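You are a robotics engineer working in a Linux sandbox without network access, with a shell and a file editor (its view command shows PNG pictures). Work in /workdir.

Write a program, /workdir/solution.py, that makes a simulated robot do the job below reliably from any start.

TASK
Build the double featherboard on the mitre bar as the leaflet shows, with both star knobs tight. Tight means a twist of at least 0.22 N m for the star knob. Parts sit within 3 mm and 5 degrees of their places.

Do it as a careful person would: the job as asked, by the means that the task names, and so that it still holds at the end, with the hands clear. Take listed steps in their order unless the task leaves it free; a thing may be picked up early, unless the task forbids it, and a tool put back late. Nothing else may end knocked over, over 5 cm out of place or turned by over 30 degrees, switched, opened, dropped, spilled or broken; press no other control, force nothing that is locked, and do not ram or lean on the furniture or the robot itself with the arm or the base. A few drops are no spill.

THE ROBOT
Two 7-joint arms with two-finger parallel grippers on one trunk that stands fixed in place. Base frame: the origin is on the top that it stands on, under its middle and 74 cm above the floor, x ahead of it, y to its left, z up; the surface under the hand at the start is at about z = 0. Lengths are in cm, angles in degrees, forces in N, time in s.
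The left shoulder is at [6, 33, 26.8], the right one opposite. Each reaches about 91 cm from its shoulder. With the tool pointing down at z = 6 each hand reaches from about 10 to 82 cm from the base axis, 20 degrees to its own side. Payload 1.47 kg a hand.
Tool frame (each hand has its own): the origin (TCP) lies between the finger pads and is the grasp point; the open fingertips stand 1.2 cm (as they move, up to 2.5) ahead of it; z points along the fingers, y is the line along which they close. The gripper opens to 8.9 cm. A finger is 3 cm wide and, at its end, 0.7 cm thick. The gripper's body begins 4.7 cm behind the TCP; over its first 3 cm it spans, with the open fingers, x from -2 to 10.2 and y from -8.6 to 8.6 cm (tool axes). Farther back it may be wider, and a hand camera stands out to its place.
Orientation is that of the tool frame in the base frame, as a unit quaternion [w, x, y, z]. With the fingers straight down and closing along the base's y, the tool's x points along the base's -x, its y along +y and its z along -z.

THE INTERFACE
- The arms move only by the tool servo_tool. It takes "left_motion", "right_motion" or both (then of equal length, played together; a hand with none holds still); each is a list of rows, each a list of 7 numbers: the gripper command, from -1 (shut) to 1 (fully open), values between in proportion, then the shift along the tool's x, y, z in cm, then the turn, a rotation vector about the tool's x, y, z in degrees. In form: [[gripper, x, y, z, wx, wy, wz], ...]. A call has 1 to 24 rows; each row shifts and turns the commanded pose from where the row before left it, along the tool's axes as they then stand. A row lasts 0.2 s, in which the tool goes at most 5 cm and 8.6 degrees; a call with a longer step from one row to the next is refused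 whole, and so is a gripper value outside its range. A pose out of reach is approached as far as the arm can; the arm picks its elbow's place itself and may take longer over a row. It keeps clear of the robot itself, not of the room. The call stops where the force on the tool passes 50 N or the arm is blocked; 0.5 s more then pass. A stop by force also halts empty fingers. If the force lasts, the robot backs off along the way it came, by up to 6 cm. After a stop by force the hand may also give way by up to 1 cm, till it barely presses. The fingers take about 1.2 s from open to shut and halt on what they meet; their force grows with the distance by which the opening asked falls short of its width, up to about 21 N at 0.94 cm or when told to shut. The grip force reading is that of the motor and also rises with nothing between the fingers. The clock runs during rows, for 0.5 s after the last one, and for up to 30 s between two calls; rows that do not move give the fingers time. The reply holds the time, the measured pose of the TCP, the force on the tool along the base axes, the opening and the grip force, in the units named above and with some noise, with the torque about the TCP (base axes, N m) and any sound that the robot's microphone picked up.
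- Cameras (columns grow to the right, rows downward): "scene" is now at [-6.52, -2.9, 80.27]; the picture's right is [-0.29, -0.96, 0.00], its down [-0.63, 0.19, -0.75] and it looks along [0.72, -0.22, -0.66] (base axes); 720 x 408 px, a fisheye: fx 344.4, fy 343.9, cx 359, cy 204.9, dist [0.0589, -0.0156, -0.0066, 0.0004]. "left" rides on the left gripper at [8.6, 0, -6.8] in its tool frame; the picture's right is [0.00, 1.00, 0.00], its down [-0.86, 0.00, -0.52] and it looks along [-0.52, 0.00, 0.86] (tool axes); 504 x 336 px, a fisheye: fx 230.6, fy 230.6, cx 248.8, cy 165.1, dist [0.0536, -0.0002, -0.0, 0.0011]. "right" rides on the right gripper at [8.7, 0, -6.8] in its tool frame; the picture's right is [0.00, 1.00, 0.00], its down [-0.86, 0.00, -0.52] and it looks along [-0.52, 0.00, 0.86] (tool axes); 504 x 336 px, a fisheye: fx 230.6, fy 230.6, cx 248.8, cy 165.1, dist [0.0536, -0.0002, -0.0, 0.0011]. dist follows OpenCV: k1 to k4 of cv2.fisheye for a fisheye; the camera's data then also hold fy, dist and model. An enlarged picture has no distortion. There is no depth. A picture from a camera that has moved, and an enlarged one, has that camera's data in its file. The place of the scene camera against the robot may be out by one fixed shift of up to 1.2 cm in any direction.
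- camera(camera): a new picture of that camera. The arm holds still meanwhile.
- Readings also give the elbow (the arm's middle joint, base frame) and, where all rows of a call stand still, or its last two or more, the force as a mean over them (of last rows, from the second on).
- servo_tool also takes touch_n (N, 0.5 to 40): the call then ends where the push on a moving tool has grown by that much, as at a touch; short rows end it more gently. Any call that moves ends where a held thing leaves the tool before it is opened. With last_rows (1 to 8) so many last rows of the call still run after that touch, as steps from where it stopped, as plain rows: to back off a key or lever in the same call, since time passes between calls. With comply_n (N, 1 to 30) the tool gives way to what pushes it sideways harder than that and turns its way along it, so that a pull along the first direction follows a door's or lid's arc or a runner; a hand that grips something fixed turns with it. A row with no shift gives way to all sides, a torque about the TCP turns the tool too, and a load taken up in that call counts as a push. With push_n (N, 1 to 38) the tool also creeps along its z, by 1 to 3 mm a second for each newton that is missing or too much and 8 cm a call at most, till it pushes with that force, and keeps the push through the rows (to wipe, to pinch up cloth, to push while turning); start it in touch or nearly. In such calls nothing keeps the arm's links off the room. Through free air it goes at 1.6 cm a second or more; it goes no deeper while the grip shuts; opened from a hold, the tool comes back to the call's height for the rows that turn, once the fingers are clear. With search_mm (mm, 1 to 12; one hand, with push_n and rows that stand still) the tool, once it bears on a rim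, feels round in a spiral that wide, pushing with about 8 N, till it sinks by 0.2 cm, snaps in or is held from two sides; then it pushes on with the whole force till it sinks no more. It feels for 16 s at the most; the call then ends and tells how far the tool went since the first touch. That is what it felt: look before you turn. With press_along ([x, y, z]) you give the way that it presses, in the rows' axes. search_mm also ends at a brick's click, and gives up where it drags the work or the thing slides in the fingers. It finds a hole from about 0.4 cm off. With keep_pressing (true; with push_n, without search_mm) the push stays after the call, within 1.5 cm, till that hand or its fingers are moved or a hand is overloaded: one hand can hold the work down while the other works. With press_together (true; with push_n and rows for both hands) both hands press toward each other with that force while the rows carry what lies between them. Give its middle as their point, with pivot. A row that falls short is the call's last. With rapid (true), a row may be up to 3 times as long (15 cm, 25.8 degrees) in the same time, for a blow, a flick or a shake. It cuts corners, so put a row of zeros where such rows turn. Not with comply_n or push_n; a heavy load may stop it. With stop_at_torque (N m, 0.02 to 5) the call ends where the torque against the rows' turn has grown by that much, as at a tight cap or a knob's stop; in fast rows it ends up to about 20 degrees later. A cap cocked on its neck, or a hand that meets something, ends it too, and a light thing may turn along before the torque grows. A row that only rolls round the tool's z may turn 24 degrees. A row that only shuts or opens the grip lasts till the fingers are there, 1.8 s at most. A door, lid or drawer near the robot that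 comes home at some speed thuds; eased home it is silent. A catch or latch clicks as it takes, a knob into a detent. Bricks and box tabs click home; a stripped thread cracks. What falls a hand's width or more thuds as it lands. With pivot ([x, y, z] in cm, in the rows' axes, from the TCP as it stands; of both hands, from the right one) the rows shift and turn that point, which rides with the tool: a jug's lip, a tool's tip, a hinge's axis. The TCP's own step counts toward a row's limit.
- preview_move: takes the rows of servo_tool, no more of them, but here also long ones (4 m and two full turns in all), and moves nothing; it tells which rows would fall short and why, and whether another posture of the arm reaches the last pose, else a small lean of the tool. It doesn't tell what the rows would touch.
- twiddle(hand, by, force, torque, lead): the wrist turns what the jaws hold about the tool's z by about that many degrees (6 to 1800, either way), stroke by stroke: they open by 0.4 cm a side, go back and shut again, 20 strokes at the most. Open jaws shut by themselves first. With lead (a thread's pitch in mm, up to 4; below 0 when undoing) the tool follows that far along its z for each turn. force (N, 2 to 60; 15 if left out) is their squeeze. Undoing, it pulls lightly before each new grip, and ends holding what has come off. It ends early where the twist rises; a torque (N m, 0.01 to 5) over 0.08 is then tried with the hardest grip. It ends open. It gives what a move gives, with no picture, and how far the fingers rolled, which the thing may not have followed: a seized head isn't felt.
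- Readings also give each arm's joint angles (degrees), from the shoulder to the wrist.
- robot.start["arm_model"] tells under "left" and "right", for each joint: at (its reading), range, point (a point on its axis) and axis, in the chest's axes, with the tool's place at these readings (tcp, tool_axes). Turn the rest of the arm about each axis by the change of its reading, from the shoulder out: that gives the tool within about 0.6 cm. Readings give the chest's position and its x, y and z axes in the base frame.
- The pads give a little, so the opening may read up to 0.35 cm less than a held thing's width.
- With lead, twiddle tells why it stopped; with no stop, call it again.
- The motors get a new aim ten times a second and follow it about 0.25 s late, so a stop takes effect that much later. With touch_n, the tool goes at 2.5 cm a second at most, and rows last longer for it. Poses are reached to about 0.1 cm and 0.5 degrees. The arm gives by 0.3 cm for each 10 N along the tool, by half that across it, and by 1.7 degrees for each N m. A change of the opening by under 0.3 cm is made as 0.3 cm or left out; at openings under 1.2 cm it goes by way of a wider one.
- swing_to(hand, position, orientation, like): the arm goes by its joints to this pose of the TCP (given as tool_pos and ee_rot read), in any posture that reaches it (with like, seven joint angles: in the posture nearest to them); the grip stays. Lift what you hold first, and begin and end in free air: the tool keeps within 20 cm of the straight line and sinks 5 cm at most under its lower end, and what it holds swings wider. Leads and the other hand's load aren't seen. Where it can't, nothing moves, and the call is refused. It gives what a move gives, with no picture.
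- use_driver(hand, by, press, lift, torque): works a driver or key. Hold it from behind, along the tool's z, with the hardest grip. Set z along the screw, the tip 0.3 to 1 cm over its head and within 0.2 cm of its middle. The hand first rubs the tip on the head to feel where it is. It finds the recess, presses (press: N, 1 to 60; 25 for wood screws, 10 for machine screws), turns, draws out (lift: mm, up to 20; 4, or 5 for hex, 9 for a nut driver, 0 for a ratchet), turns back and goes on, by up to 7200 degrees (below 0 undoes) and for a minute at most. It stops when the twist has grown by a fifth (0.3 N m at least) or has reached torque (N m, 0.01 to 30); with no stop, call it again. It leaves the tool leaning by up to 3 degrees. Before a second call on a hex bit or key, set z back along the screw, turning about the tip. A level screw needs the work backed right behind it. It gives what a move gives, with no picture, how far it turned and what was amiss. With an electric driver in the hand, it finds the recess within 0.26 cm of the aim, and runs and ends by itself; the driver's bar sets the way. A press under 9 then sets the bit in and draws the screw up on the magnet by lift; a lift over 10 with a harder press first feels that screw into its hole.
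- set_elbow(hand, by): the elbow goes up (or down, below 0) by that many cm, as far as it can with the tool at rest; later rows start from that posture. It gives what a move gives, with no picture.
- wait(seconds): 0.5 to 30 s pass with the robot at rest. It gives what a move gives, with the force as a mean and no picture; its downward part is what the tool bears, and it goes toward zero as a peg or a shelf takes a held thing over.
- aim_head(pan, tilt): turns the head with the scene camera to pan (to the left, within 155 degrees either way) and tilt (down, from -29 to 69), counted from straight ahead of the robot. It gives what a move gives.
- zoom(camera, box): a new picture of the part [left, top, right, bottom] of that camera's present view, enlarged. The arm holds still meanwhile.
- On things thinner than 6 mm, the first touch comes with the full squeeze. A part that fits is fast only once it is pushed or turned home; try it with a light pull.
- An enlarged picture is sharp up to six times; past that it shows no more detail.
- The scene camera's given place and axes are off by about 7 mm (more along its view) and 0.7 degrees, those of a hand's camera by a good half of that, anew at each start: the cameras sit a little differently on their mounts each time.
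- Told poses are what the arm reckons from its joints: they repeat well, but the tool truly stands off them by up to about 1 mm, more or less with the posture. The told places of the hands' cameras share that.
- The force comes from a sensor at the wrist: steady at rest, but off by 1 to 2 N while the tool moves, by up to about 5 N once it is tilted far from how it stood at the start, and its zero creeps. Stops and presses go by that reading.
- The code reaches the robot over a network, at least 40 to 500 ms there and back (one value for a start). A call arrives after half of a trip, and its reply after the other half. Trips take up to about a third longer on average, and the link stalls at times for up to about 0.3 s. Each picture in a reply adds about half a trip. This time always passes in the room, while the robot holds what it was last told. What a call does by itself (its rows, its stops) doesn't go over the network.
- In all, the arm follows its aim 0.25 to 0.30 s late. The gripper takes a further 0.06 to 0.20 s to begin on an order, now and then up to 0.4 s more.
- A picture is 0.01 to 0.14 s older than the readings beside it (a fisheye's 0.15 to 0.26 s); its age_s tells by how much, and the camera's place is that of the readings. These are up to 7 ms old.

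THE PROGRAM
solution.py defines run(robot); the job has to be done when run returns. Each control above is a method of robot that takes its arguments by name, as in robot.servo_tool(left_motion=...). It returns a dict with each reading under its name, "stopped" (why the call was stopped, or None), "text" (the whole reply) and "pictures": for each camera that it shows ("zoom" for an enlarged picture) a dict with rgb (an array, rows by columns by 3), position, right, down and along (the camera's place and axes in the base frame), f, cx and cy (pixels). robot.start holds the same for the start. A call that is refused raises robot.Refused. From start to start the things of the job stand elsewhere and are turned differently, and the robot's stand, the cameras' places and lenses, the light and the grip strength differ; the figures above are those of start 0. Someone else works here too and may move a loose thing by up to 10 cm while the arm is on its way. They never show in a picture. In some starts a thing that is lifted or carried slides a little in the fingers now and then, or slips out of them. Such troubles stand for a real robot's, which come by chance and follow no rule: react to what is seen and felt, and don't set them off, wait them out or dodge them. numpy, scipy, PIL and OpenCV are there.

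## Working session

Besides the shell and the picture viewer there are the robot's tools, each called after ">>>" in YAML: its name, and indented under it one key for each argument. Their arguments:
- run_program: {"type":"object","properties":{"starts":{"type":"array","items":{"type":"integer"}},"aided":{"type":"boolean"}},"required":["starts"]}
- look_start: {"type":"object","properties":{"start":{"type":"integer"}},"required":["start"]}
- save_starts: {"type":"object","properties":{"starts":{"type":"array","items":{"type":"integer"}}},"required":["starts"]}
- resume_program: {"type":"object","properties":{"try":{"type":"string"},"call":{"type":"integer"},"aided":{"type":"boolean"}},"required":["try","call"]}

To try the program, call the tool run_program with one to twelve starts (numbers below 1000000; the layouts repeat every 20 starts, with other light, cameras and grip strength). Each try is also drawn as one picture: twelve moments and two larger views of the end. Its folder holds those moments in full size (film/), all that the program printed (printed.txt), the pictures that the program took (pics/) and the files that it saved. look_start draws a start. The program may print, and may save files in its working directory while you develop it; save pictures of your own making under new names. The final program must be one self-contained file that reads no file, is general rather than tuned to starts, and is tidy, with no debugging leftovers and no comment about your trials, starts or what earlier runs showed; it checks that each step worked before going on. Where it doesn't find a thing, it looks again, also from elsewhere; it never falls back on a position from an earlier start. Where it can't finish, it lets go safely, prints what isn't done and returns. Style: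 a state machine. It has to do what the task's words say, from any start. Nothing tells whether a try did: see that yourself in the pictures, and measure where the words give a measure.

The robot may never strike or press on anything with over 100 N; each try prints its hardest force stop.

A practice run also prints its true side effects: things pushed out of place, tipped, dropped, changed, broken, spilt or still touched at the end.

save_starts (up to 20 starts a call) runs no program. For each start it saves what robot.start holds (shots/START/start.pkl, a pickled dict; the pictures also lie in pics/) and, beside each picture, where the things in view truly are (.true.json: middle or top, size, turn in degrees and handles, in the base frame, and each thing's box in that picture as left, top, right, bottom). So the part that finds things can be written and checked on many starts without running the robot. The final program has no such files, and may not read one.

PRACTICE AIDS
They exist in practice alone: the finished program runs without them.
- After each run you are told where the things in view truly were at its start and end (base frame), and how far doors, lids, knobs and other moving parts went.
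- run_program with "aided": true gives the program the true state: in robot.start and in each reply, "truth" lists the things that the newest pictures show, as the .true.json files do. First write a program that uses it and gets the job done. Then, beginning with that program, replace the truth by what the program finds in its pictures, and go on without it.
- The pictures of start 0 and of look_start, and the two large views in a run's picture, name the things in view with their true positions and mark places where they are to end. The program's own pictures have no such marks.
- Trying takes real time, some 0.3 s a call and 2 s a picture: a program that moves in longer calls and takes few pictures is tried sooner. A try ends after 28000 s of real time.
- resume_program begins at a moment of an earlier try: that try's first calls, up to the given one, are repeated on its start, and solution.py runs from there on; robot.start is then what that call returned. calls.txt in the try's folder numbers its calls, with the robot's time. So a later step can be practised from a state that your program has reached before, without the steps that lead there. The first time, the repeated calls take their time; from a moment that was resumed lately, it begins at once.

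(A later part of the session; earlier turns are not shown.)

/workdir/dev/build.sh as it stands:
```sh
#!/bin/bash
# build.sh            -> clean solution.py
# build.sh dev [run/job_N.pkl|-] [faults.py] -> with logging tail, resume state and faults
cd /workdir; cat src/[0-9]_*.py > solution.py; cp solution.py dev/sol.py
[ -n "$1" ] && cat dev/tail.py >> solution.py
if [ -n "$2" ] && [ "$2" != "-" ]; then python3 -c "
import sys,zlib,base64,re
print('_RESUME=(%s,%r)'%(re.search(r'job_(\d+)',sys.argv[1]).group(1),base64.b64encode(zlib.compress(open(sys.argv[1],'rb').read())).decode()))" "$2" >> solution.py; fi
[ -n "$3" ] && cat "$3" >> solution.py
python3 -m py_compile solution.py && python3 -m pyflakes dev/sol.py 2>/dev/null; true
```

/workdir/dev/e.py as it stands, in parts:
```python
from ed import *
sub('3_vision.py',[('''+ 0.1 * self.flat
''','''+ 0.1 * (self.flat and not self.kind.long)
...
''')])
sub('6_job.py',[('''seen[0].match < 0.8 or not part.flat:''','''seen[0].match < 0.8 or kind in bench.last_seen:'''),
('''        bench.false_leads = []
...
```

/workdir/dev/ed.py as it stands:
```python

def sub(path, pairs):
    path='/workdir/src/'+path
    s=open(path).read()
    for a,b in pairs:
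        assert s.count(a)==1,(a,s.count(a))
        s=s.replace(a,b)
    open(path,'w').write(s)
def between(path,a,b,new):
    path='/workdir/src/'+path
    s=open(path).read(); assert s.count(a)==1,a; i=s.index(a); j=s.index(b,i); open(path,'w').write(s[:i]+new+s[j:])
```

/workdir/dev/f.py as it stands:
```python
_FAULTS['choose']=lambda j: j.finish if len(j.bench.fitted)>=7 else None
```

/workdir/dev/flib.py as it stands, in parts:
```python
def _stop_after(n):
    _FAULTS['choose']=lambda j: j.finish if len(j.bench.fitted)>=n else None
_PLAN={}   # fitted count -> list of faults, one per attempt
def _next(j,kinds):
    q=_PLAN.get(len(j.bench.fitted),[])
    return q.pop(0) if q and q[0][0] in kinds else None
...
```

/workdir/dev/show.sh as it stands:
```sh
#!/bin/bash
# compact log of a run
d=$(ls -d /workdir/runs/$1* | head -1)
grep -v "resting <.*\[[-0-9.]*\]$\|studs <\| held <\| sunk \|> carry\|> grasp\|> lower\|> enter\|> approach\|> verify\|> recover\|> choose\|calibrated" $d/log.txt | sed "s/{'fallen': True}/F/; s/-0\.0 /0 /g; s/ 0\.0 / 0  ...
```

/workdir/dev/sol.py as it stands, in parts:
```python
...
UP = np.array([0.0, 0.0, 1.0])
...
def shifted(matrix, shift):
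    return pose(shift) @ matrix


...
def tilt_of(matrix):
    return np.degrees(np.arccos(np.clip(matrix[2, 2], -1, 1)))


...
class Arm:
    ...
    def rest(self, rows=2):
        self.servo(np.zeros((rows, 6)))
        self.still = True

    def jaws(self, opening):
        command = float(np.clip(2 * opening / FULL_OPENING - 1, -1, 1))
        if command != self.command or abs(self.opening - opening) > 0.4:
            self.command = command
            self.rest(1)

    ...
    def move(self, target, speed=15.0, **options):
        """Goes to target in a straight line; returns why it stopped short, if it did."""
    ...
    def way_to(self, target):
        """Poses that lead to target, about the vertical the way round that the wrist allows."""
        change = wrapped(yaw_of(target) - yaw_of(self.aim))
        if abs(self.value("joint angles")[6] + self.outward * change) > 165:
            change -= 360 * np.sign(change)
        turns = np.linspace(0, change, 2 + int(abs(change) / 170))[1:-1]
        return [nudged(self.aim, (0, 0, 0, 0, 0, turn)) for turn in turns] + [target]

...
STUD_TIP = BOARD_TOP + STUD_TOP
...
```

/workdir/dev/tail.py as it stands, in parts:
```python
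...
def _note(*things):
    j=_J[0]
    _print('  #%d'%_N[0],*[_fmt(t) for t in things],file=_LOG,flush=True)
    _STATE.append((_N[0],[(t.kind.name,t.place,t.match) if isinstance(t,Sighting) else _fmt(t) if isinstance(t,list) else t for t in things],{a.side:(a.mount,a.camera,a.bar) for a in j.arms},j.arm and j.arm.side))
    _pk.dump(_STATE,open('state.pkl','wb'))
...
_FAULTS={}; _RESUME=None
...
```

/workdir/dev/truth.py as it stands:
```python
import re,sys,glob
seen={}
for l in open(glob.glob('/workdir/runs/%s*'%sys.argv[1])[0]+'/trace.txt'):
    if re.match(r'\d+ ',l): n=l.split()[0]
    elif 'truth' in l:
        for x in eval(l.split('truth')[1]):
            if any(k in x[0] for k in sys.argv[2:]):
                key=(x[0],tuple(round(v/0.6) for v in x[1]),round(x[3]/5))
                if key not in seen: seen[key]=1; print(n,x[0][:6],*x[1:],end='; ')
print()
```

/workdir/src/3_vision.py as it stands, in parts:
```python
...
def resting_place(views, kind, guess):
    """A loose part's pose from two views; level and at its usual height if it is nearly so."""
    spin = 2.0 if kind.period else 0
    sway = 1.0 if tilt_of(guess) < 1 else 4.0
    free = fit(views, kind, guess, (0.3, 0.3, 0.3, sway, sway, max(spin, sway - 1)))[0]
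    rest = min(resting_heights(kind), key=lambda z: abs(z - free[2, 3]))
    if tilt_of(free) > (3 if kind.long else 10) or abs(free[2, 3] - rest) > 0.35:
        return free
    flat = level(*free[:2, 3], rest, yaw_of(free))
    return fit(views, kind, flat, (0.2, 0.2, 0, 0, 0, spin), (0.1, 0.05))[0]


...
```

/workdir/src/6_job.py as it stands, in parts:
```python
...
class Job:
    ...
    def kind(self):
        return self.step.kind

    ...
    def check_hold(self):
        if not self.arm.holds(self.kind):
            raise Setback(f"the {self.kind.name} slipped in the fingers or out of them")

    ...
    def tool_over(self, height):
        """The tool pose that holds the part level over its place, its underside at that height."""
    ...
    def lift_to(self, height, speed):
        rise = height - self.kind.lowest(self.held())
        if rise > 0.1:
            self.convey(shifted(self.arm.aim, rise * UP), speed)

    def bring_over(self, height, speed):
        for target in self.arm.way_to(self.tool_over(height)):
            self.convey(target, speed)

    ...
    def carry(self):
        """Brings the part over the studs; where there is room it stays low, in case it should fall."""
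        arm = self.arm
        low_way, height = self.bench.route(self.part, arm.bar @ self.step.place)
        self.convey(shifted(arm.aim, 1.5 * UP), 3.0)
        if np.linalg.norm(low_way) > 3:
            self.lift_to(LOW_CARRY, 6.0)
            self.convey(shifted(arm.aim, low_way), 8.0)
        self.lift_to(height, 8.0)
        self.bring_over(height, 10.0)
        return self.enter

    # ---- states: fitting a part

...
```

```bash
cd /workdir/dev && python3 - <<'E'
from ed import *
sub('3_vision.py',[('tilt_of(free) > (3 if kind.long else 10)','tilt_of(free) > (1.5 if kind.long else 10)')])
sub('6_job.py',[('''    def bring_over(self, height, speed):
        for target in self.arm.way_to(self.tool_over(height)):
''','''    def bring_over(self, height, speed, aside=0.0):
        for target in self.arm.way_to(shifted(self.tool_over(height), aside * self.arm.bar[:3, 0])):
'''),
('''        self.lift_to(height, 8.0)
        self.bring_over(height, 10.0)
''','''        self.lift_to(height, 8.0)
        if self.kind.long:      # it comes at the studs broadside, the shortest way over their tips
            self.bring_over(height, 10.0, aside=2.5)
        self.bring_over(height, 10.0)
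''')])
E
cat > faults.py <<'E'
def _enter2(j):
    f=_next(j,('fall',))
    if f:
        bar=j.arm.bar; j.arm.bar=shifted(bar,np.r_[f[1],0.0]); _note('FORCED',f)
        j.bring_over(STUD_TIP+1.5,8.0); j.arm.bar=bar
        j.arm.jaws(j.arm.opening+1.0); j.arm.rest(3); j.arm.move(shifted(j.arm.aim,4*UP),6.0); j.arm.jaws(0.0); j.check_hold()
_FAULTS['enter']=_enter2
_PLAN.update({0:[('fall',(2.5,0.0)),('fall',(4.4,5.0)),('fall',(6.3,10.0)),('fall',(7.8,14.0))],3:[('fall',(2.5,0.0)),('fall',(4.5,-5.0)),('fall',(6.5,-10.0)),('fall',(8.0,-14.0))]})
_stop_after(5)
E
cat flib.py faults.py > f.py; cd ..; dev/build.sh dev runs/013_start0/job_47.pkl dev/f.py
```

```text
(no output)
```

>>> resume_program:
  try: "runs/013_start0"
  call: 47
  aided: true

```text
start 0: the program ran to its end; ended at 1021 s after 420 calls; force stops 0; side effects: none; picture: runs/036_start0/film.png
truly, at the start (base frame, cm): walnut comb middle [41.7, 26.3, 2.8], turned -86.0 degrees; maple comb middle [41.7, -22.8, 2.8], turned -93.0 degrees; clamp strap middle [40.5, 2.0, 3.2], turned -90.0 degrees; spacer middle [31.5, 22.0, 3.1], turned -90.0 degrees; thick washer middle [25.0, 22.0, 3.3], turned -90.0 degrees; spacer middle [31.5, 28.0, 3.1], turned -90.0 degrees; thick washer middle [25.0, 28.0, 3.3], turned -90.0 degrees; star knob middle [29.5, -18.0, 3.4], turned -90.0 degrees; star knob middle [29.5, -25.5, 3.4], turned -90.0 degrees; mitre bar middle [28.5, 2.0, 6.1], turned -90.0 degrees; featherboard kit board middle [34.5, 2.0, 1.8], turned -90.0 degrees; featherboard leaflet middle [63.6, 7.9, 13.3], turned -88.0 degrees
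truly, at the end (base frame, cm): walnut comb middle [29.6, 1.1, 3.7], turned -90.0 degrees; maple comb middle [37.9, 1.1, 3.7], turned -91.0 degrees; clamp strap middle [40.6, 2.0, 3.2], turned -91.0 degrees; spacer middle [28.4, -2.6, 5.6], turned -94.0 degrees; thick washer middle [25.0, 22.0, 3.3], turned -90.0 degrees; spacer middle [28.5, 6.5, 5.6], turned -92.0 degrees; thick washer middle [25.0, 28.0, 3.3], turned -90.0 degrees; star knob middle [29.5, -18.0, 3.4], turned -90.0 degrees; star knob middle [29.5, -25.5, 3.4], turned -90.0 degrees; mitre bar middle [28.5, 2.0, 6.1], turned -90.0 degrees; featherboard kit board middle [34.5, 2.0, 1.8], turned -90.0 degrees; featherboard leaflet middle [63.6, 7.9, 13.3], turned -88.0 degrees
the walnut comb slipped in the fingers or out of them
the walnut comb slipped in the fingers or out of them
the walnut comb slipped in the fingers or out of them
the walnut comb slipped in the fingers or out of them
the maple comb slipped in the fingers or out of them
the maple comb is no longer where it was
no loose maple comb is in sight
no loose maple comb is in sight
no loose maple comb is in sight
no loose maple comb is in sight
no loose maple comb is in sight
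not done: maple comb, clamp strap, thick washer, thick washer, star knob, star knob
max left elbow y 32.7
```

```bash
cd /workdir && python3 dev/truth.py 036 walnut maple clamp; dev/show.sh 036 160 | grep -v "resting\|loose  \[\]\|loose F \[\]" | head -70
```

```text
51 walnut [41.7, 26.3, 2.8] -86.0 0; 51 maple  [41.7, -22.8, 2.8] -93.0 0; 51 clamp  [40.5, 2.0, 3.2] -90.0 0; 82 walnut [32.5, 1.2, 3.3] -90.0 12; 101 walnut [32.5, 1.2, 3.4] -90.0 13; 119 walnut [34.1, 6.3, 3.2] -90.0 9; 157 walnut [35.7, 11.2, 3.2] -94.0 9; 172 walnut [35.6, 11.2, 3.2] -94.0 8; 190 walnut [36.8, 15.1, 3.5] -92.0 17; 211 walnut [29.7, 1.1, 12.5] -90.0 0; 222 walnut [29.8, 1.1, 3.7] -90.0 0; 306 maple  [41.6, -22.8, 2.8] -93.0 0; 324 walnut [29.6, 1.1, 3.7] -90.0 0; 324 maple  [37.9, 1.1, 3.7] -91.0 158; 
  #55 loose  [walnut<40.42 26.87 1.95|0 0 4.0> m0.96 t0.84]
  #70 FORCED [fall [2.50 0.00]]
#75 the walnut comb slipped in the fingers or out of them
  #82 verify <0.09 0.00 0.00|0 0 0.0> 0.24 absent: [0.21]
  #91 loose  [walnut<31.14 1.66 2.02|0 0 -0.1> m0.66 t1.04]
  #91 loose F [walnut<30.84 2.10 2.95|0.4 14.2 -0.1> m0.87 t1.04]
  #91 grasp_for <32.56 2.09 4.97|10.9 11.4 89.6> 7.20
  #97 grasp_for <32.70 2.00 4.85|9.5 9.5 89.8> 7.20
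  #105 FORCED [fall [4.40 5.00]]
#110 the walnut comb slipped in the fingers or out of them
  #119 verify <0.11 0.01 -0.01|0 0 -0.1> 0.16 absent: [0.19]
  #125 grasp_for <34.06 8.56 4.56|15.7 15.7 -89.1> 7.20
  #129 loose  [walnut<32.82 7.05 2.04|0 0 0.4> m0.88 t0.84]
  #129 loose F [walnut<32.63 6.94 2.85|-2.0 9.7 0.5> m0.92 t0.84]
  #129 grasp_for <34.15 8.27 4.99|1.8 17.0 -90.7> 7.20
  #135 grasp_for <34.21 8.25 4.89|1.2 14.6 -90.7> 7.20
  #143 FORCED [fall [6.30 10.00]]
#148 the walnut comb slipped in the fingers or out of them
  #157 verify <0.04 -0.02 -0.01|0 0 0.8> 0.16 absent: [0.24]
  #162 loose  [walnut<34.43 12.02 2.02|0 0 -3.6> m0.87 t0.66]
  #162 loose F [walnut<34.65 11.91 2.21|-0.6 -9.1 -3.6> m0.96 t0.66]
  #162 grasp_for <35.47 11.87 4.70|7.5 -6.6 -86.2> 6.50
  #168 grasp_for <35.48 11.87 4.68|7.2 -6.3 -86.2> 6.50
  #176 FORCED [fall [7.80 14.00]]
#181 the walnut comb slipped in the fingers or out of them
  #190 verify <0.09 -0.02 -0.02|0 0 0.1> 0.18 absent: [0.25]
  #195 loose  [walnut<35.51 15.77 1.99|0 0 -2.3> m0.71 t0.80]
  #195 loose F [walnut<35.90 15.75 2.38|-0.5 -17.5 -2.2> m0.97 t0.80]
  #195 grasp_for <36.36 15.74 5.13|14.0 -13.3 -87.0> 7.20
  #201 grasp_for <36.37 15.72 5.12|14.0 -13.0 -87.0> 7.20
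  #222 verify <0.03 -0.14 -0.06|0 0 0.1> 0.84 absent: [0.09]
#222 walnut comb fitted
  #227 loose  [spacer<31.42 21.90 2.01|0 0 0.0> m0.92 t0.83]
  #254 verify <0.02 0.13 -0.02|0 0 -0.0> 0.72 absent: [0.00]
#254 spacer fitted
  #259 loose  [spacer<31.41 27.89 2.00|0 0 0.0> m0.91 t0.83]
  #286 verify <-0.04 -0.00 -0.01|0 0 0.0> 0.63 absent: [0.06]
#286 spacer fitted
  #297 loose  [maple <40.39 -21.96 1.90|0 0 -2.9> m0.99 t1.30]
  #312 FORCED [fall [2.50 0.00]]
#317 the maple comb slipped in the fingers or out of them
  #324 verify <0.00 -0.01 0.01|0 0 -0.4> 0.22 absent: [0.19]
#329 the maple comb is no longer where it was
#329 > survey 
  #334 loose  [star k<29.41 -18.08 1.97|0 0 0.1> m0.84 t1.42 star k<29.42 -25.62 1.96|0 0 -0.2> m0.82 t1.42]
  #334 loose  [thick <24.85 21.99 3.20|0 0 0.0> m0.85 t1.00 thick <25.37 28.48 2.01|0 0 0.0> m0.83 t0.87]
#334 > search 
#357 no loose maple comb is in sight
#357 > survey 
  #362 loose  [star k<29.40 -18.08 1.98|0 0 0.2> m0.83 t1.41 star k<29.41 -25.61 1.97|0 0 -0.3> m0.82 t1.42]
  #362 loose  [thick <25.36 22.33 2.01|0 0 0.0> m0.84 t1.00 thick <25.38 28.48 2.01|0 0 0.0> m0.83 t0.89]
#362 > search 
#385 no loose maple comb is in sight
#385 > survey 
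  #390 loose  [star k<29.40 -18.08 1.98|0 0 0.2> m0.83 t1.41 star k<29.42 -25.61 1.96|0 0 -0.2> m0.83 t1.41]
  #390 loose  [thick <25.36 22.34 2.01|0 0 0.0> m0.85 t1.02 thick <25.38 28.48 2.01|0 0 0.0> m0.85 t0.90]
#390 > search 
#413 no loose maple comb is in sight
#413 > survey 
  #418 loose  [star k<29.42 -25.62 1.97|0 0 -0.3> m0.84 t1.43 star k<29.40 -18.08 1.98|0 0 0.1> m0.83 t1.41]
  #418 loose  [thick <25.37 22.35 2.01|0 0 0.0> m0.85 t1.04 thick <25.38 28.48 2.01|0 0 0.0> m0.84 t0.89]
#418 > search 
#438 no loose maple comb is in sight
#438 > survey 
  #443 loose  [star k<29.40 -18.08 1.97|0 0 0.1> m0.84 t1.42 star k<29.41 -25.61 1.97|0 0 -0.1> m0.83 t1.42]
  #443 loose  [thick <25.36 22.34 2.01|0 0 0.0> m0.85 t1.00 thick <25.38 28.48 2.01|0 0 0.0> m0.84 t0.87]
#443 > search 
#466 no loose maple comb is in sight
#466 > give_up 
#467 not done: maple comb, clamp strap, thick washer, thick washer, star knob, star knob
```

```bash
cd /workdir && cat src/6_job.py
```

```text
# ---------------------------------------------------------------- the job

THREAD_PITCH_MM = 1.25
KNOB_TORQUE = 0.35
LEAST_KNOB_TURN = 1400
MAX_RETRIES = 14
MAX_BUMPS = 2
MAX_SWING = 28.0
CALIBRATION_VIEWS = ((-55, 3, 5), (40, -4, -5), (100, 4, -4), (155, -3, 5), (0, 4, 5), (0, -3, -6))
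SEARCH_VIEWS = ((7, 26), (12, 9), (-6, 9), (-6, -9), (12, -9), (7, -26))
FEELING_OFFSETS = [(0, 0, 0)] * 2 + [0.2 * level(0, 0, 0, yaw)[:3, 1] for yaw in (0, 180, 60, 240, 120, 300)]


class Job:
    """The state machine: each state is a method that returns the next one."""

    def __init__(self, robot):
        self.setbacks = (Setback, robot.Refused, ValueError, cv2.error)     # the last two: a fit broke down
        self.arms = [Arm(robot, "left"), Arm(robot, "right")]
        self.head = Head(robot)
        self.bench = Bench()
        self.retries = 0                # since the last part was fitted
        self.arm = None                 # the arm at work
        self.studs_seen_by = None       # the arm that has measured them since they were last touched
        self.part = None                # the part being fetched or held
        self.grip = None                # its pose in the tool's frame
        self.sight_error = np.zeros(3)  # what the hand's camera adds to that pose
        self.hanging_force = 0.0        # what the wrist reads while it hangs free
        self.misses = 0                 # times it came down on the studs' tips
        self.lifted = False             # it has left the spot where it lay
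        self.home = False               # it was felt to be seated, or tight
        self.turned = 0.0               # how far a knob has been screwed on

    def run(self):
        state = self.find_bar
        while state:
            try:
                state = state()
            except self.setbacks as setback:
                state = self.retry(self.recover, setback)

    def retry(self, state, reason):
        print(reason)
        self.retries += 1
        hopeless = self.retries > MAX_RETRIES or sum(arm.bumps for arm in self.arms) > MAX_BUMPS
        return self.give_up if hopeless else state

    @property
    def step(self):
        return self.bench.todo[0]

    @property
    def kind(self):
        return self.step.kind

    # ---- helpers

    def park(self, arm):
        x, y = self.bench.bar[:2, 3]
        arm.travel(pointing_down((max(x + 7, 35), y + 27 * arm.outward, 24), 90 * arm.outward))

    def use(self, arm):
        self.park(next(other for other in self.arms if other is not arm))
        self.arm = arm

    def use_arm_near(self, place):
        side = place[1, 3] - self.bench.bar[1, 3]
        self.use(self.arms[0 if side > 8 or (side > -8 and place[1, 3] > 6) else 1])

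    def stand_over_bar(self, turn=0):
        arm = self.arm
        yaw = self.bench.work_yaw(arm) + turn * arm.outward
        arm.jaws(FULL_OPENING)
        arm.travel(pointing_down((*arm.bar[:2, 3], CLEAR_Z + 1), yaw))

    def measure_studs(self):
        """Renews this arm's idea of the bar's pose from the studs' tips."""
        arm = self.arm
        capped = [step.y for step in self.bench.fitted if step.kind is KNOB]
        tips = stud_tips(self.step.seat + 1.0, [y for y in STUDS if y not in capped])
        for turn, slack in ((0, 0.1), (50, 0.4), (100, 0.4)):
            self.stand_over_bar(turn)
            view = arm.look(apply(arm.bar, tips.top[:, :3]), 1.2)
            bar = fit([view], tips, arm.bar, (slack, slack, 0, 0, 0, 4 * slack),
                      (2 * slack, slack, 0.05, 0.04))[0]
            if outline_match(view, tips, bar) > 0.45:
                arm.bar, self.studs_seen_by = bar, arm
                return
        raise Setback("the studs are not where they were")

    def descend(self, grasp):
        """Brings the open fingers close over a part, feeling for anything in their way."""
        arm = self.arm
        if apart(arm.aim, grasp.near) > 1 or angle_between(arm.aim, grasp.tool) > 8:
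            arm.travel(grasp.over)
        arm.jaws(grasp.opening)
        if arm.aim[2, 3] > max(grasp.near[2, 3], CLEAR_Z) + 1:
            arm.go(at_height(grasp.near, max(grasp.near[2, 3], CLEAR_Z)))
        if arm.move(grasp.near, 2.5, touch_n=6.0):
            self.bench.failed_grasps.append(grasp)
            raise Setback(f"something is in the way to the {self.kind.name}")

    def check_hold(self):
        if not self.arm.holds(self.kind):
            raise Setback(f"the {self.kind.name} slipped in the fingers or out of them")

    def held(self):
        return self.arm.tool @ self.grip

    def look_in_hand(self, way, slack):
        """The part's pose in the tool's frame as the hand's camera sees it, or None."""
        arm = self.arm
        view = arm.look(apply(self.held(), self.kind.hull), 0.8)
        self.check_hold()
        view.pose = arm.camera @ arm.mount
        seen = held_place(view, self.kind, shifted(self.grip, self.sight_error), way, slack)
        return shifted(seen.place, -self.sight_error) if seen.match > 0.4 else None

    def renew_grip(self):
        """Looks whether the part has slid down or swung in the fingers."""
        seen = self.look_in_hand(-UP @ self.arm.tool[:3, :3], 0.02)
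        if seen is not None:
            self.grip = seen

    def tool_over(self, height):
        """The tool pose that holds the part level over its place, its underside at that height."""
        arm, kind = self.arm, self.kind
        place = at_height(arm.bar @ self.step.place, height) @ pose(FEELING_OFFSETS[self.misses])
        yaw = self.bench.work_yaw(arm) + (120 if kind is KNOB and arm.side == "left" else 0)
        turn = wrapped(yaw - yaw_of(place @ inverse(self.grip)))
        if kind.long:
            turn = kind.period * round(turn / kind.period)
        return place @ level(0, 0, 0, turn) @ inverse(self.grip)

    def convey(self, target, speed):
        """Moves the held part through free air."""
        stopped = self.arm.move(target, speed)
        self.part.place = self.held()
        self.check_hold()
        if stopped:
            raise Setback(f"carrying the {self.kind.name} was stopped: {stopped}")

    def lift_to(self, height, speed):
        rise = height - self.kind.lowest(self.held())
        if rise > 0.1:
            self.convey(shifted(self.arm.aim, rise * UP), speed)

    def bring_over(self, height, speed, aside=0.0):
        for target in self.arm.way_to(shifted(self.tool_over(height), aside * self.arm.bar[:3, 0])):
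            self.convey(target, speed)

    def sink_to(self, height, speed, force):
        """Lowers the held part's underside to that height; tells whether it touched on the way."""
        drop = self.held()[2, 3] - height
        touched = self.arm.move(shifted(self.arm.aim, -drop * UP), speed, touch_n=force)
        self.check_hold()
        return bool(touched)

    def on_studs(self):
        place = self.held()
        return (apart(place, self.arm.bar @ self.step.place) < 0.6
                and place[2, 3] < STUD_TIP - min(self.kind.height, 0.45))

    def let_go(self):
        """Opens the fingers a little and draws them off the part."""
        arm = self.arm
        if arm.command < -0.9:
            arm.jaws(arm.opening + 1.2)
        if arm.aim[2, 3] < CLEAR_Z:
            arm.move(arm.aim @ pose((0, 0, -2.5)) if tilt_of(arm.aim) < 150 else arm.aim, 4.0)
            arm.rise(CLEAR_Z + 1, 6.0)

    # ---- states: getting ready

    def find_bar(self):
        """Looks for the mitre bar, with the head turned several ways if need be."""
        box = (12, -32, 52, 32)
        for pan, tilt in ((0, 62), (20, 60), (-20, 60)):
            self.head.turn(pan, tilt)
            found = sightings(self.head.look(box), BAR, box, [BOARD_TOP], slack=1.0)
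            if found:
                x, y = found[0].place[:2, 3]
                self.bench.bar = level(x, y, BOARD_TOP, wrapped(yaw_of(found[0].place), 180))
                return self.calibrate
            for arm in self.arms:
                arm.travel(pointing_down((38, 36 * arm.outward, 30), 90 * arm.outward))
        raise Setback("the mitre bar is not in sight")

    def calibrate(self):
        """Learns how a hand's camera truly sits, from views of the bar from several sides."""
        bench, arm = self.bench, next((arm for arm in self.arms if arm.bar is None), None)
        if arm is None:
            return self.survey
        self.use(arm)
        arm.jaws(FULL_OPENING)
        views, bars, cameras = [], [], []
        for turn, x, y in CALIBRATION_VIEWS:
            arm.travel(pointing_down(apply(at_height(bench.bar, TRAVEL_Z), (x, y, 0)),
                                     bench.work_yaw(arm) + (turn + 7 * self.retries) * arm.outward))
            view = arm.look(apply(bench.bar, BAR.hull), 1.5)
            found = sightings(view, BAR, box_round(bench.bar, 4), BOARD_TOP + np.array([-1, 0, 1]), 1.0)
            if found:
                place = fit([view], BAR, found[0].place, (0.3, 0.3, 0.3, 0.7, 0.7, 1), (0.2, 0.1))[0]
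                views.append(view)
                bars.append(place @ level(0, 0, 0, 0 if place[:3, 1] @ bench.bar[:3, 1] > 0 else 180))
                cameras.append(inverse(arm.tool) @ view.told)
        if len(views) < 5:
            raise Setback("the hand's camera does not see the mitre bar well")
        mount, bar = mount_from(views, bars)
        for view in views:
            view.pose = view.told @ mount
        bar, change = fit(views, BAR, bar, (0.2, 0.2, 0, 0, 0, 0.3), (0.15, 0.08, 0.05), (0.2,) * 6)
        if np.median([outline_match(view, BAR, bar) for view in views]) < 0.6:
            raise Setback("the views of the mitre bar do not agree")
        arm.camera = frame(np.mean(cameras, 0)[:3, :3], np.mean(cameras, 0)[:3, 3])
        arm.mount, arm.bar, bench.bar = mount @ change, bar, bar
        return self.calibrate

    def survey(self):
        """Notes where the loose parts lie, from the head with both arms out of the way."""
        bench = self.bench
        for arm in self.arms:
            self.park(arm)
        self.head.turn(0, 62)
        if not bench.fitted:
            view = self.head.look(box_round(bench.bar, 14))
            for found in sightings(view, BAR, box_round(bench.bar, 4), [BOARD_TOP], 0.3)[:1]:
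                seen = level(*found.place[:3, 3], wrapped(yaw_of(found.place), 180))
                self.head.mount = inverse(view.told) @ bench.bar @ inverse(seen) @ view.pose
        bench.loose = []
        views = [(self.head.look(box), box) for box in bench.halves()]
        for view, box in views:
            bench.add(bench.loose_in(view, {step.kind for step in bench.todo}, box))
        known = [one for one in bench.loose if one.kind is self.kind and one.match > 0.75]
        if len(known) < sum(step.kind is self.kind for step in bench.todo):
            for view, box in views:
                bench.add(bench.loose_in(view, [self.kind], box, fallen=True))
        return self.choose

    # ---- states: fetching a part

    def choose(self):
        """Picks the leaflet's next part, the arm on its side and, of two studs, the farther."""
        bench = self.bench
        known = [one for one in bench.loose if one.kind is self.kind]
        if not known:
            return self.search
        self.part = likeliest(known, bench.bar)
        pair = [step for step in bench.todo if step.kind is self.kind]
        pair.sort(key=lambda step: -apart(bench.bar @ step.place, self.part.place))
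        bench.todo[:len(pair)] = pair
        self.use_arm_near(self.part.place)
        if self.studs_seen_by is not self.arm:
            self.measure_studs()
        return self.approach

    def search(self):
        """Looks with the hands' cameras where the part was last known to be, then all over the board."""
        bench = self.bench
        spots = [bench.last_seen[self.kind]] if self.kind in bench.last_seen else []
        for place in spots + [bench.bar @ pose((x, y, 0)) for x, y in SEARCH_VIEWS]:
            self.use_arm_near(place)
            over = pointing_down((*place[:2, 3], TRAVEL_Z + 3), bench.work_yaw(self.arm) + 20 * self.retries)
            if self.arm.posture(over) is not None:
                self.arm.jaws(FULL_OPENING)
                self.arm.travel(over)
                box = box_round(over, 14)
                found = bench.loose_in(self.arm.look(box_corners(box)), [self.kind], box, fallen=True)
                if found:
                    bench.add(found)
                    return self.choose
        bench.false_leads = []
        self.retries += 2
        raise Setback(f"no loose {self.kind.name} is in sight")

    def approach(self):
        """Goes over the part and measures it from high up and from close by."""
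        arm, kind, part, bench = self.arm, self.kind, self.part, self.bench
        arm.travel(bench.view_of(arm, part))
        arm.jaws(FULL_OPENING)
        found = []
        for margin in (1.5, 12.0):
            box = box_round(part.place, margin)
            far = arm.look(apply(part.place, kind.hull), margin + 1)
            seen = bench.loose_in(far, [kind], box)
            if not seen or seen[0].match < 0.8 or kind in bench.last_seen:
                seen = bench.loose_in(far, [kind], box, fallen=True)
            found = seen or found
            if found and found[0].match > 0.7:
                break
        if not found:
            bench.false_leads.append(replace(part))
            return self.retry(self.survey, f"the {kind.name} is no longer where it was")
        expected = part.place
        part.place = likeliest(found, expected).place
        if apart(part.place, expected) > 2.5:
            return self.retry(self.choose, f"the {kind.name} has moved")
        self.descend(bench.grasp_for(arm, part))
        seen = close_place(far, arm.look(apply(part.place, kind.hull), 0.8), part)
        if seen.match < 0.4:
            bench.false_leads.append(replace(part))
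            return self.retry(self.approach, f"the {kind.name} does not lie as it seemed")
        part.place = seen.place
        return self.grasp

    def grasp(self):
        """Closes the fingers on the part and notes how it looks in them."""
        arm, kind, part = self.arm, self.kind, self.part
        grasp = self.bench.grasp_for(arm, part)
        self.descend(grasp)
        touched = arm.move(grasp.tool, 2.0, touch_n=4.0)
        if not touched or arm.aim[2, 3] < grasp.tool[2, 3] + 0.15:
            arm.jaws(0.0)
        if not arm.holds(kind):
            self.bench.failed_grasps.append(grasp)
            self.let_go()
            return self.retry(self.approach, f"the fingers did not get hold of the {kind.name}")
        self.bench.add_stand(part)
        self.grip, self.sight_error = inverse(arm.tool) @ part.place, np.zeros(3)
        self.lifted, self.home, self.misses, self.turned = True, False, 0, 0.0
        if tilt_of(part.place) > MAX_TILT:
            return self.retry(self.set_down, f"the {kind.name} has to be stood up")
        seen = self.look_in_hand((1, 0, 0), 0.1)
        if seen is not None:
            error = (seen[:3, 3] - self.grip[:3, 3]) * (1, 0, 1)
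            if np.linalg.norm(error) < 0.35 and part.flat:
                self.sight_error = error
            self.grip = shifted(seen, -self.sight_error)
        return self.carry

    def carry(self):
        """Brings the part over the studs; where there is room it stays low, in case it should fall."""
        arm = self.arm
        low_way, height = self.bench.route(self.part, arm.bar @ self.step.place)
        self.convey(shifted(arm.aim, 1.5 * UP), 3.0)
        if np.linalg.norm(low_way) > 3:
            self.lift_to(LOW_CARRY, 6.0)
            self.convey(shifted(arm.aim, low_way), 8.0)
        self.lift_to(height, 8.0)
        if self.kind.long:      # it comes at the studs broadside, the shortest way over their tips
            self.bring_over(height, 10.0, aside=2.5)
        self.bring_over(height, 10.0)
        return self.enter

    # ---- states: fitting a part

    def enter(self):
        """Lines the part up as it now sits in the fingers and feels it onto the studs' tips."""
        self.renew_grip()
        if tilt_of(self.grip) < 180 - MAX_SWING:
            raise Setback(f"the {self.kind.name} has swung in the fingers")
        self.hanging_force = self.arm.value("ft_force")[2]
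        self.bring_over(STUD_TIP + 1.0, 3.0)
        touched = self.sink_to(STUD_TIP - 0.8, 0.7, 5.0)
        if self.kind is KNOB:
            return self.start_thread if touched else self.miss
        return self.lower if self.on_studs() else self.miss

    def miss(self):
        """Lifts the part off the tips for another try, a little to one side."""
        self.lift_to(STUD_TIP + 1.5, 3.0)
        if self.misses + 1 == len(FEELING_OFFSETS):
            raise Setback(f"the {self.kind.name} does not go onto the studs")
        self.misses += 1
        return self.enter

    def lower(self):
        """Slides the part down the studs until it or the fingertips meet the stack."""
        seat = BOARD_TOP + self.step.seat
        for _ in range(3):
            tips = finger_corners(self.arm.tool, self.kind.width)[:, 2].min()
            stop = seat + max(self.held()[2, 3] - tips, 0)
            if self.held()[2, 3] < stop + 0.6 or not self.sink_to(stop + 0.4, 2.5, 8.0):
                self.sink_to(seat - 0.3, 0.4, 3.0)
            if self.held()[2, 3] < stop + 0.3:
                self.home = True
                return self.verify
            self.renew_grip()
        raise Setback(f"the {self.kind.name} sticks on the studs")

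    def start_thread(self):
        """Turns the knob into its first thread and tries it with a light pull before letting go."""
        arm = self.arm
        rows = [np.r_[0, 0, 0, -8.0 * self.grip[:3, 2]]] * 24
        arm.servo(rows, push_n=4.0, pivot=self.grip[:3, 3].tolist(), stop_at_torque=0.15)
        arm.aim = start = arm.tool
        for _ in range(8):
            arm.move(shifted(arm.aim, 0.1 * UP), 0.5)
            arm.rest(3)
            self.check_hold()
            if arm.value("ft_force")[2] < self.hanging_force - 2.0:
                arm.move(shifted(arm.aim, -0.1 * UP), 0.5)
                self.part.place = self.held()
                return self.tighten
            if arm.tool[2, 3] > start[2, 3] + 0.3:
                break
        return self.miss

    def tighten(self):
        """Takes the knob squarely on the stud's axis and screws it down until the twist rises."""
        arm, knob = self.arm, self.part.place
        arm.jaws(KNOB.width + 1.2)
        yaw = yaw_of(arm.aim) + wrapped(yaw_of(knob) + 90 - yaw_of(arm.aim), KNOB.period)
        tool = pointing_down((*(arm.bar @ self.step.place)[:2, 3],
                              knob[2, 3] + KNOB.grip_z + fingertips(KNOB.width)), yaw)
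        arm.go(at_height(tool, max(tool[2, 3], arm.aim[2, 3])), 4.0)
        arm.move(tool, 2.0, touch_n=4.0)
        stopped = None
        while not stopped and self.turned < 3 * LEAST_KNOB_TURN:
            stopped = arm.twiddle(by=1080, lead=THREAD_PITCH_MM, torque=KNOB_TORQUE)
            self.turned += max(abs(arm.reading.get("fingers rolled", 0.0)), 0 if stopped else 360)
        if "torque" not in (stopped or ""):
            raise Setback(f"the star knob does not get tight: {stopped or 'it keeps turning'}")
        if self.turned < LEAST_KNOB_TURN:
            arm.twiddle(by=-self.turned - 360, lead=-THREAD_PITCH_MM)
            self.turned = 0.0
            raise Setback("the star knob binds before it is down")
        self.home = True
        return self.verify

    def verify(self):
        """Lets go and looks from over the bar whether the part lies in its place."""
        arm, kind, bench = self.arm, self.kind, self.bench
        self.let_go()
        self.studs_seen_by = None
        place = arm.bar @ self.step.place
        for turn in (0, 70) if self.home else (0,):
            self.stand_over_bar(turn)
            seen = fitted_place(arm.look(apply(place, kind.hull), 0.8), kind, place)
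            if seen.match > 0.45:
                break
        else:
            self.lifted = False
            bench.note_fall(self.part)
            return self.choose
        if kind is KNOB and not self.home:
            self.part.place = seen.place
            return self.tighten
        print(f"{kind.name} fitted")
        bench.fitted.append(bench.todo.pop(0))
        bench.loose.remove(self.part)
        bench.failed_grasps = []
        self.lifted, self.retries = False, 0
        if not bench.todo:
            return self.finish
        self.measure_studs()
        return self.choose

    # ---- states: trouble and the end

    def set_down(self):
        """Puts the held part on a free spot of the board, to take it afresh."""
        arm = self.arm
        tool = self.bench.rest_for(arm, self.part, self.grip)
        arm.rise(arm.aim[2, 3] + 2.0, 3.0)
        arm.travel(shifted(tool, 2.5 * UP))
        arm.move(shifted(tool, -0.8 * UP), 1.0, touch_n=3.0)
        self.part.place, self.lifted = self.held(), False
        self.let_go()
        return self.choose

    def recover(self):
        """After a setback: finds out what the hand holds and carries on from there."""
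        if self.arm and self.arm.loaded():
            return self.verify if self.on_studs() else self.set_down
        if self.lifted:
            return self.verify
        if self.arm:
            self.let_go()
        return self.survey if all(arm.bar is not None for arm in self.arms) else self.find_bar

    def finish(self):
        self.clear_hands()
        print("the featherboard is built")

    def give_up(self):
        with suppress(*self.setbacks):
            if self.arm and self.arm.loaded() and not self.on_studs():
                self.set_down()
        self.clear_hands()
        print("not done:", ", ".join(step.kind.name for step in self.bench.todo))

    def clear_hands(self):
        with suppress(*self.setbacks):
            if self.arm:
                if self.arm.loaded():
                    self.arm.move(at_height(self.arm.aim, 3.0), 2.0, touch_n=3.0)
                self.let_go()
                for arm in self.arms:
                    self.park(arm)


def run(robot):
    Job(robot).run()
```

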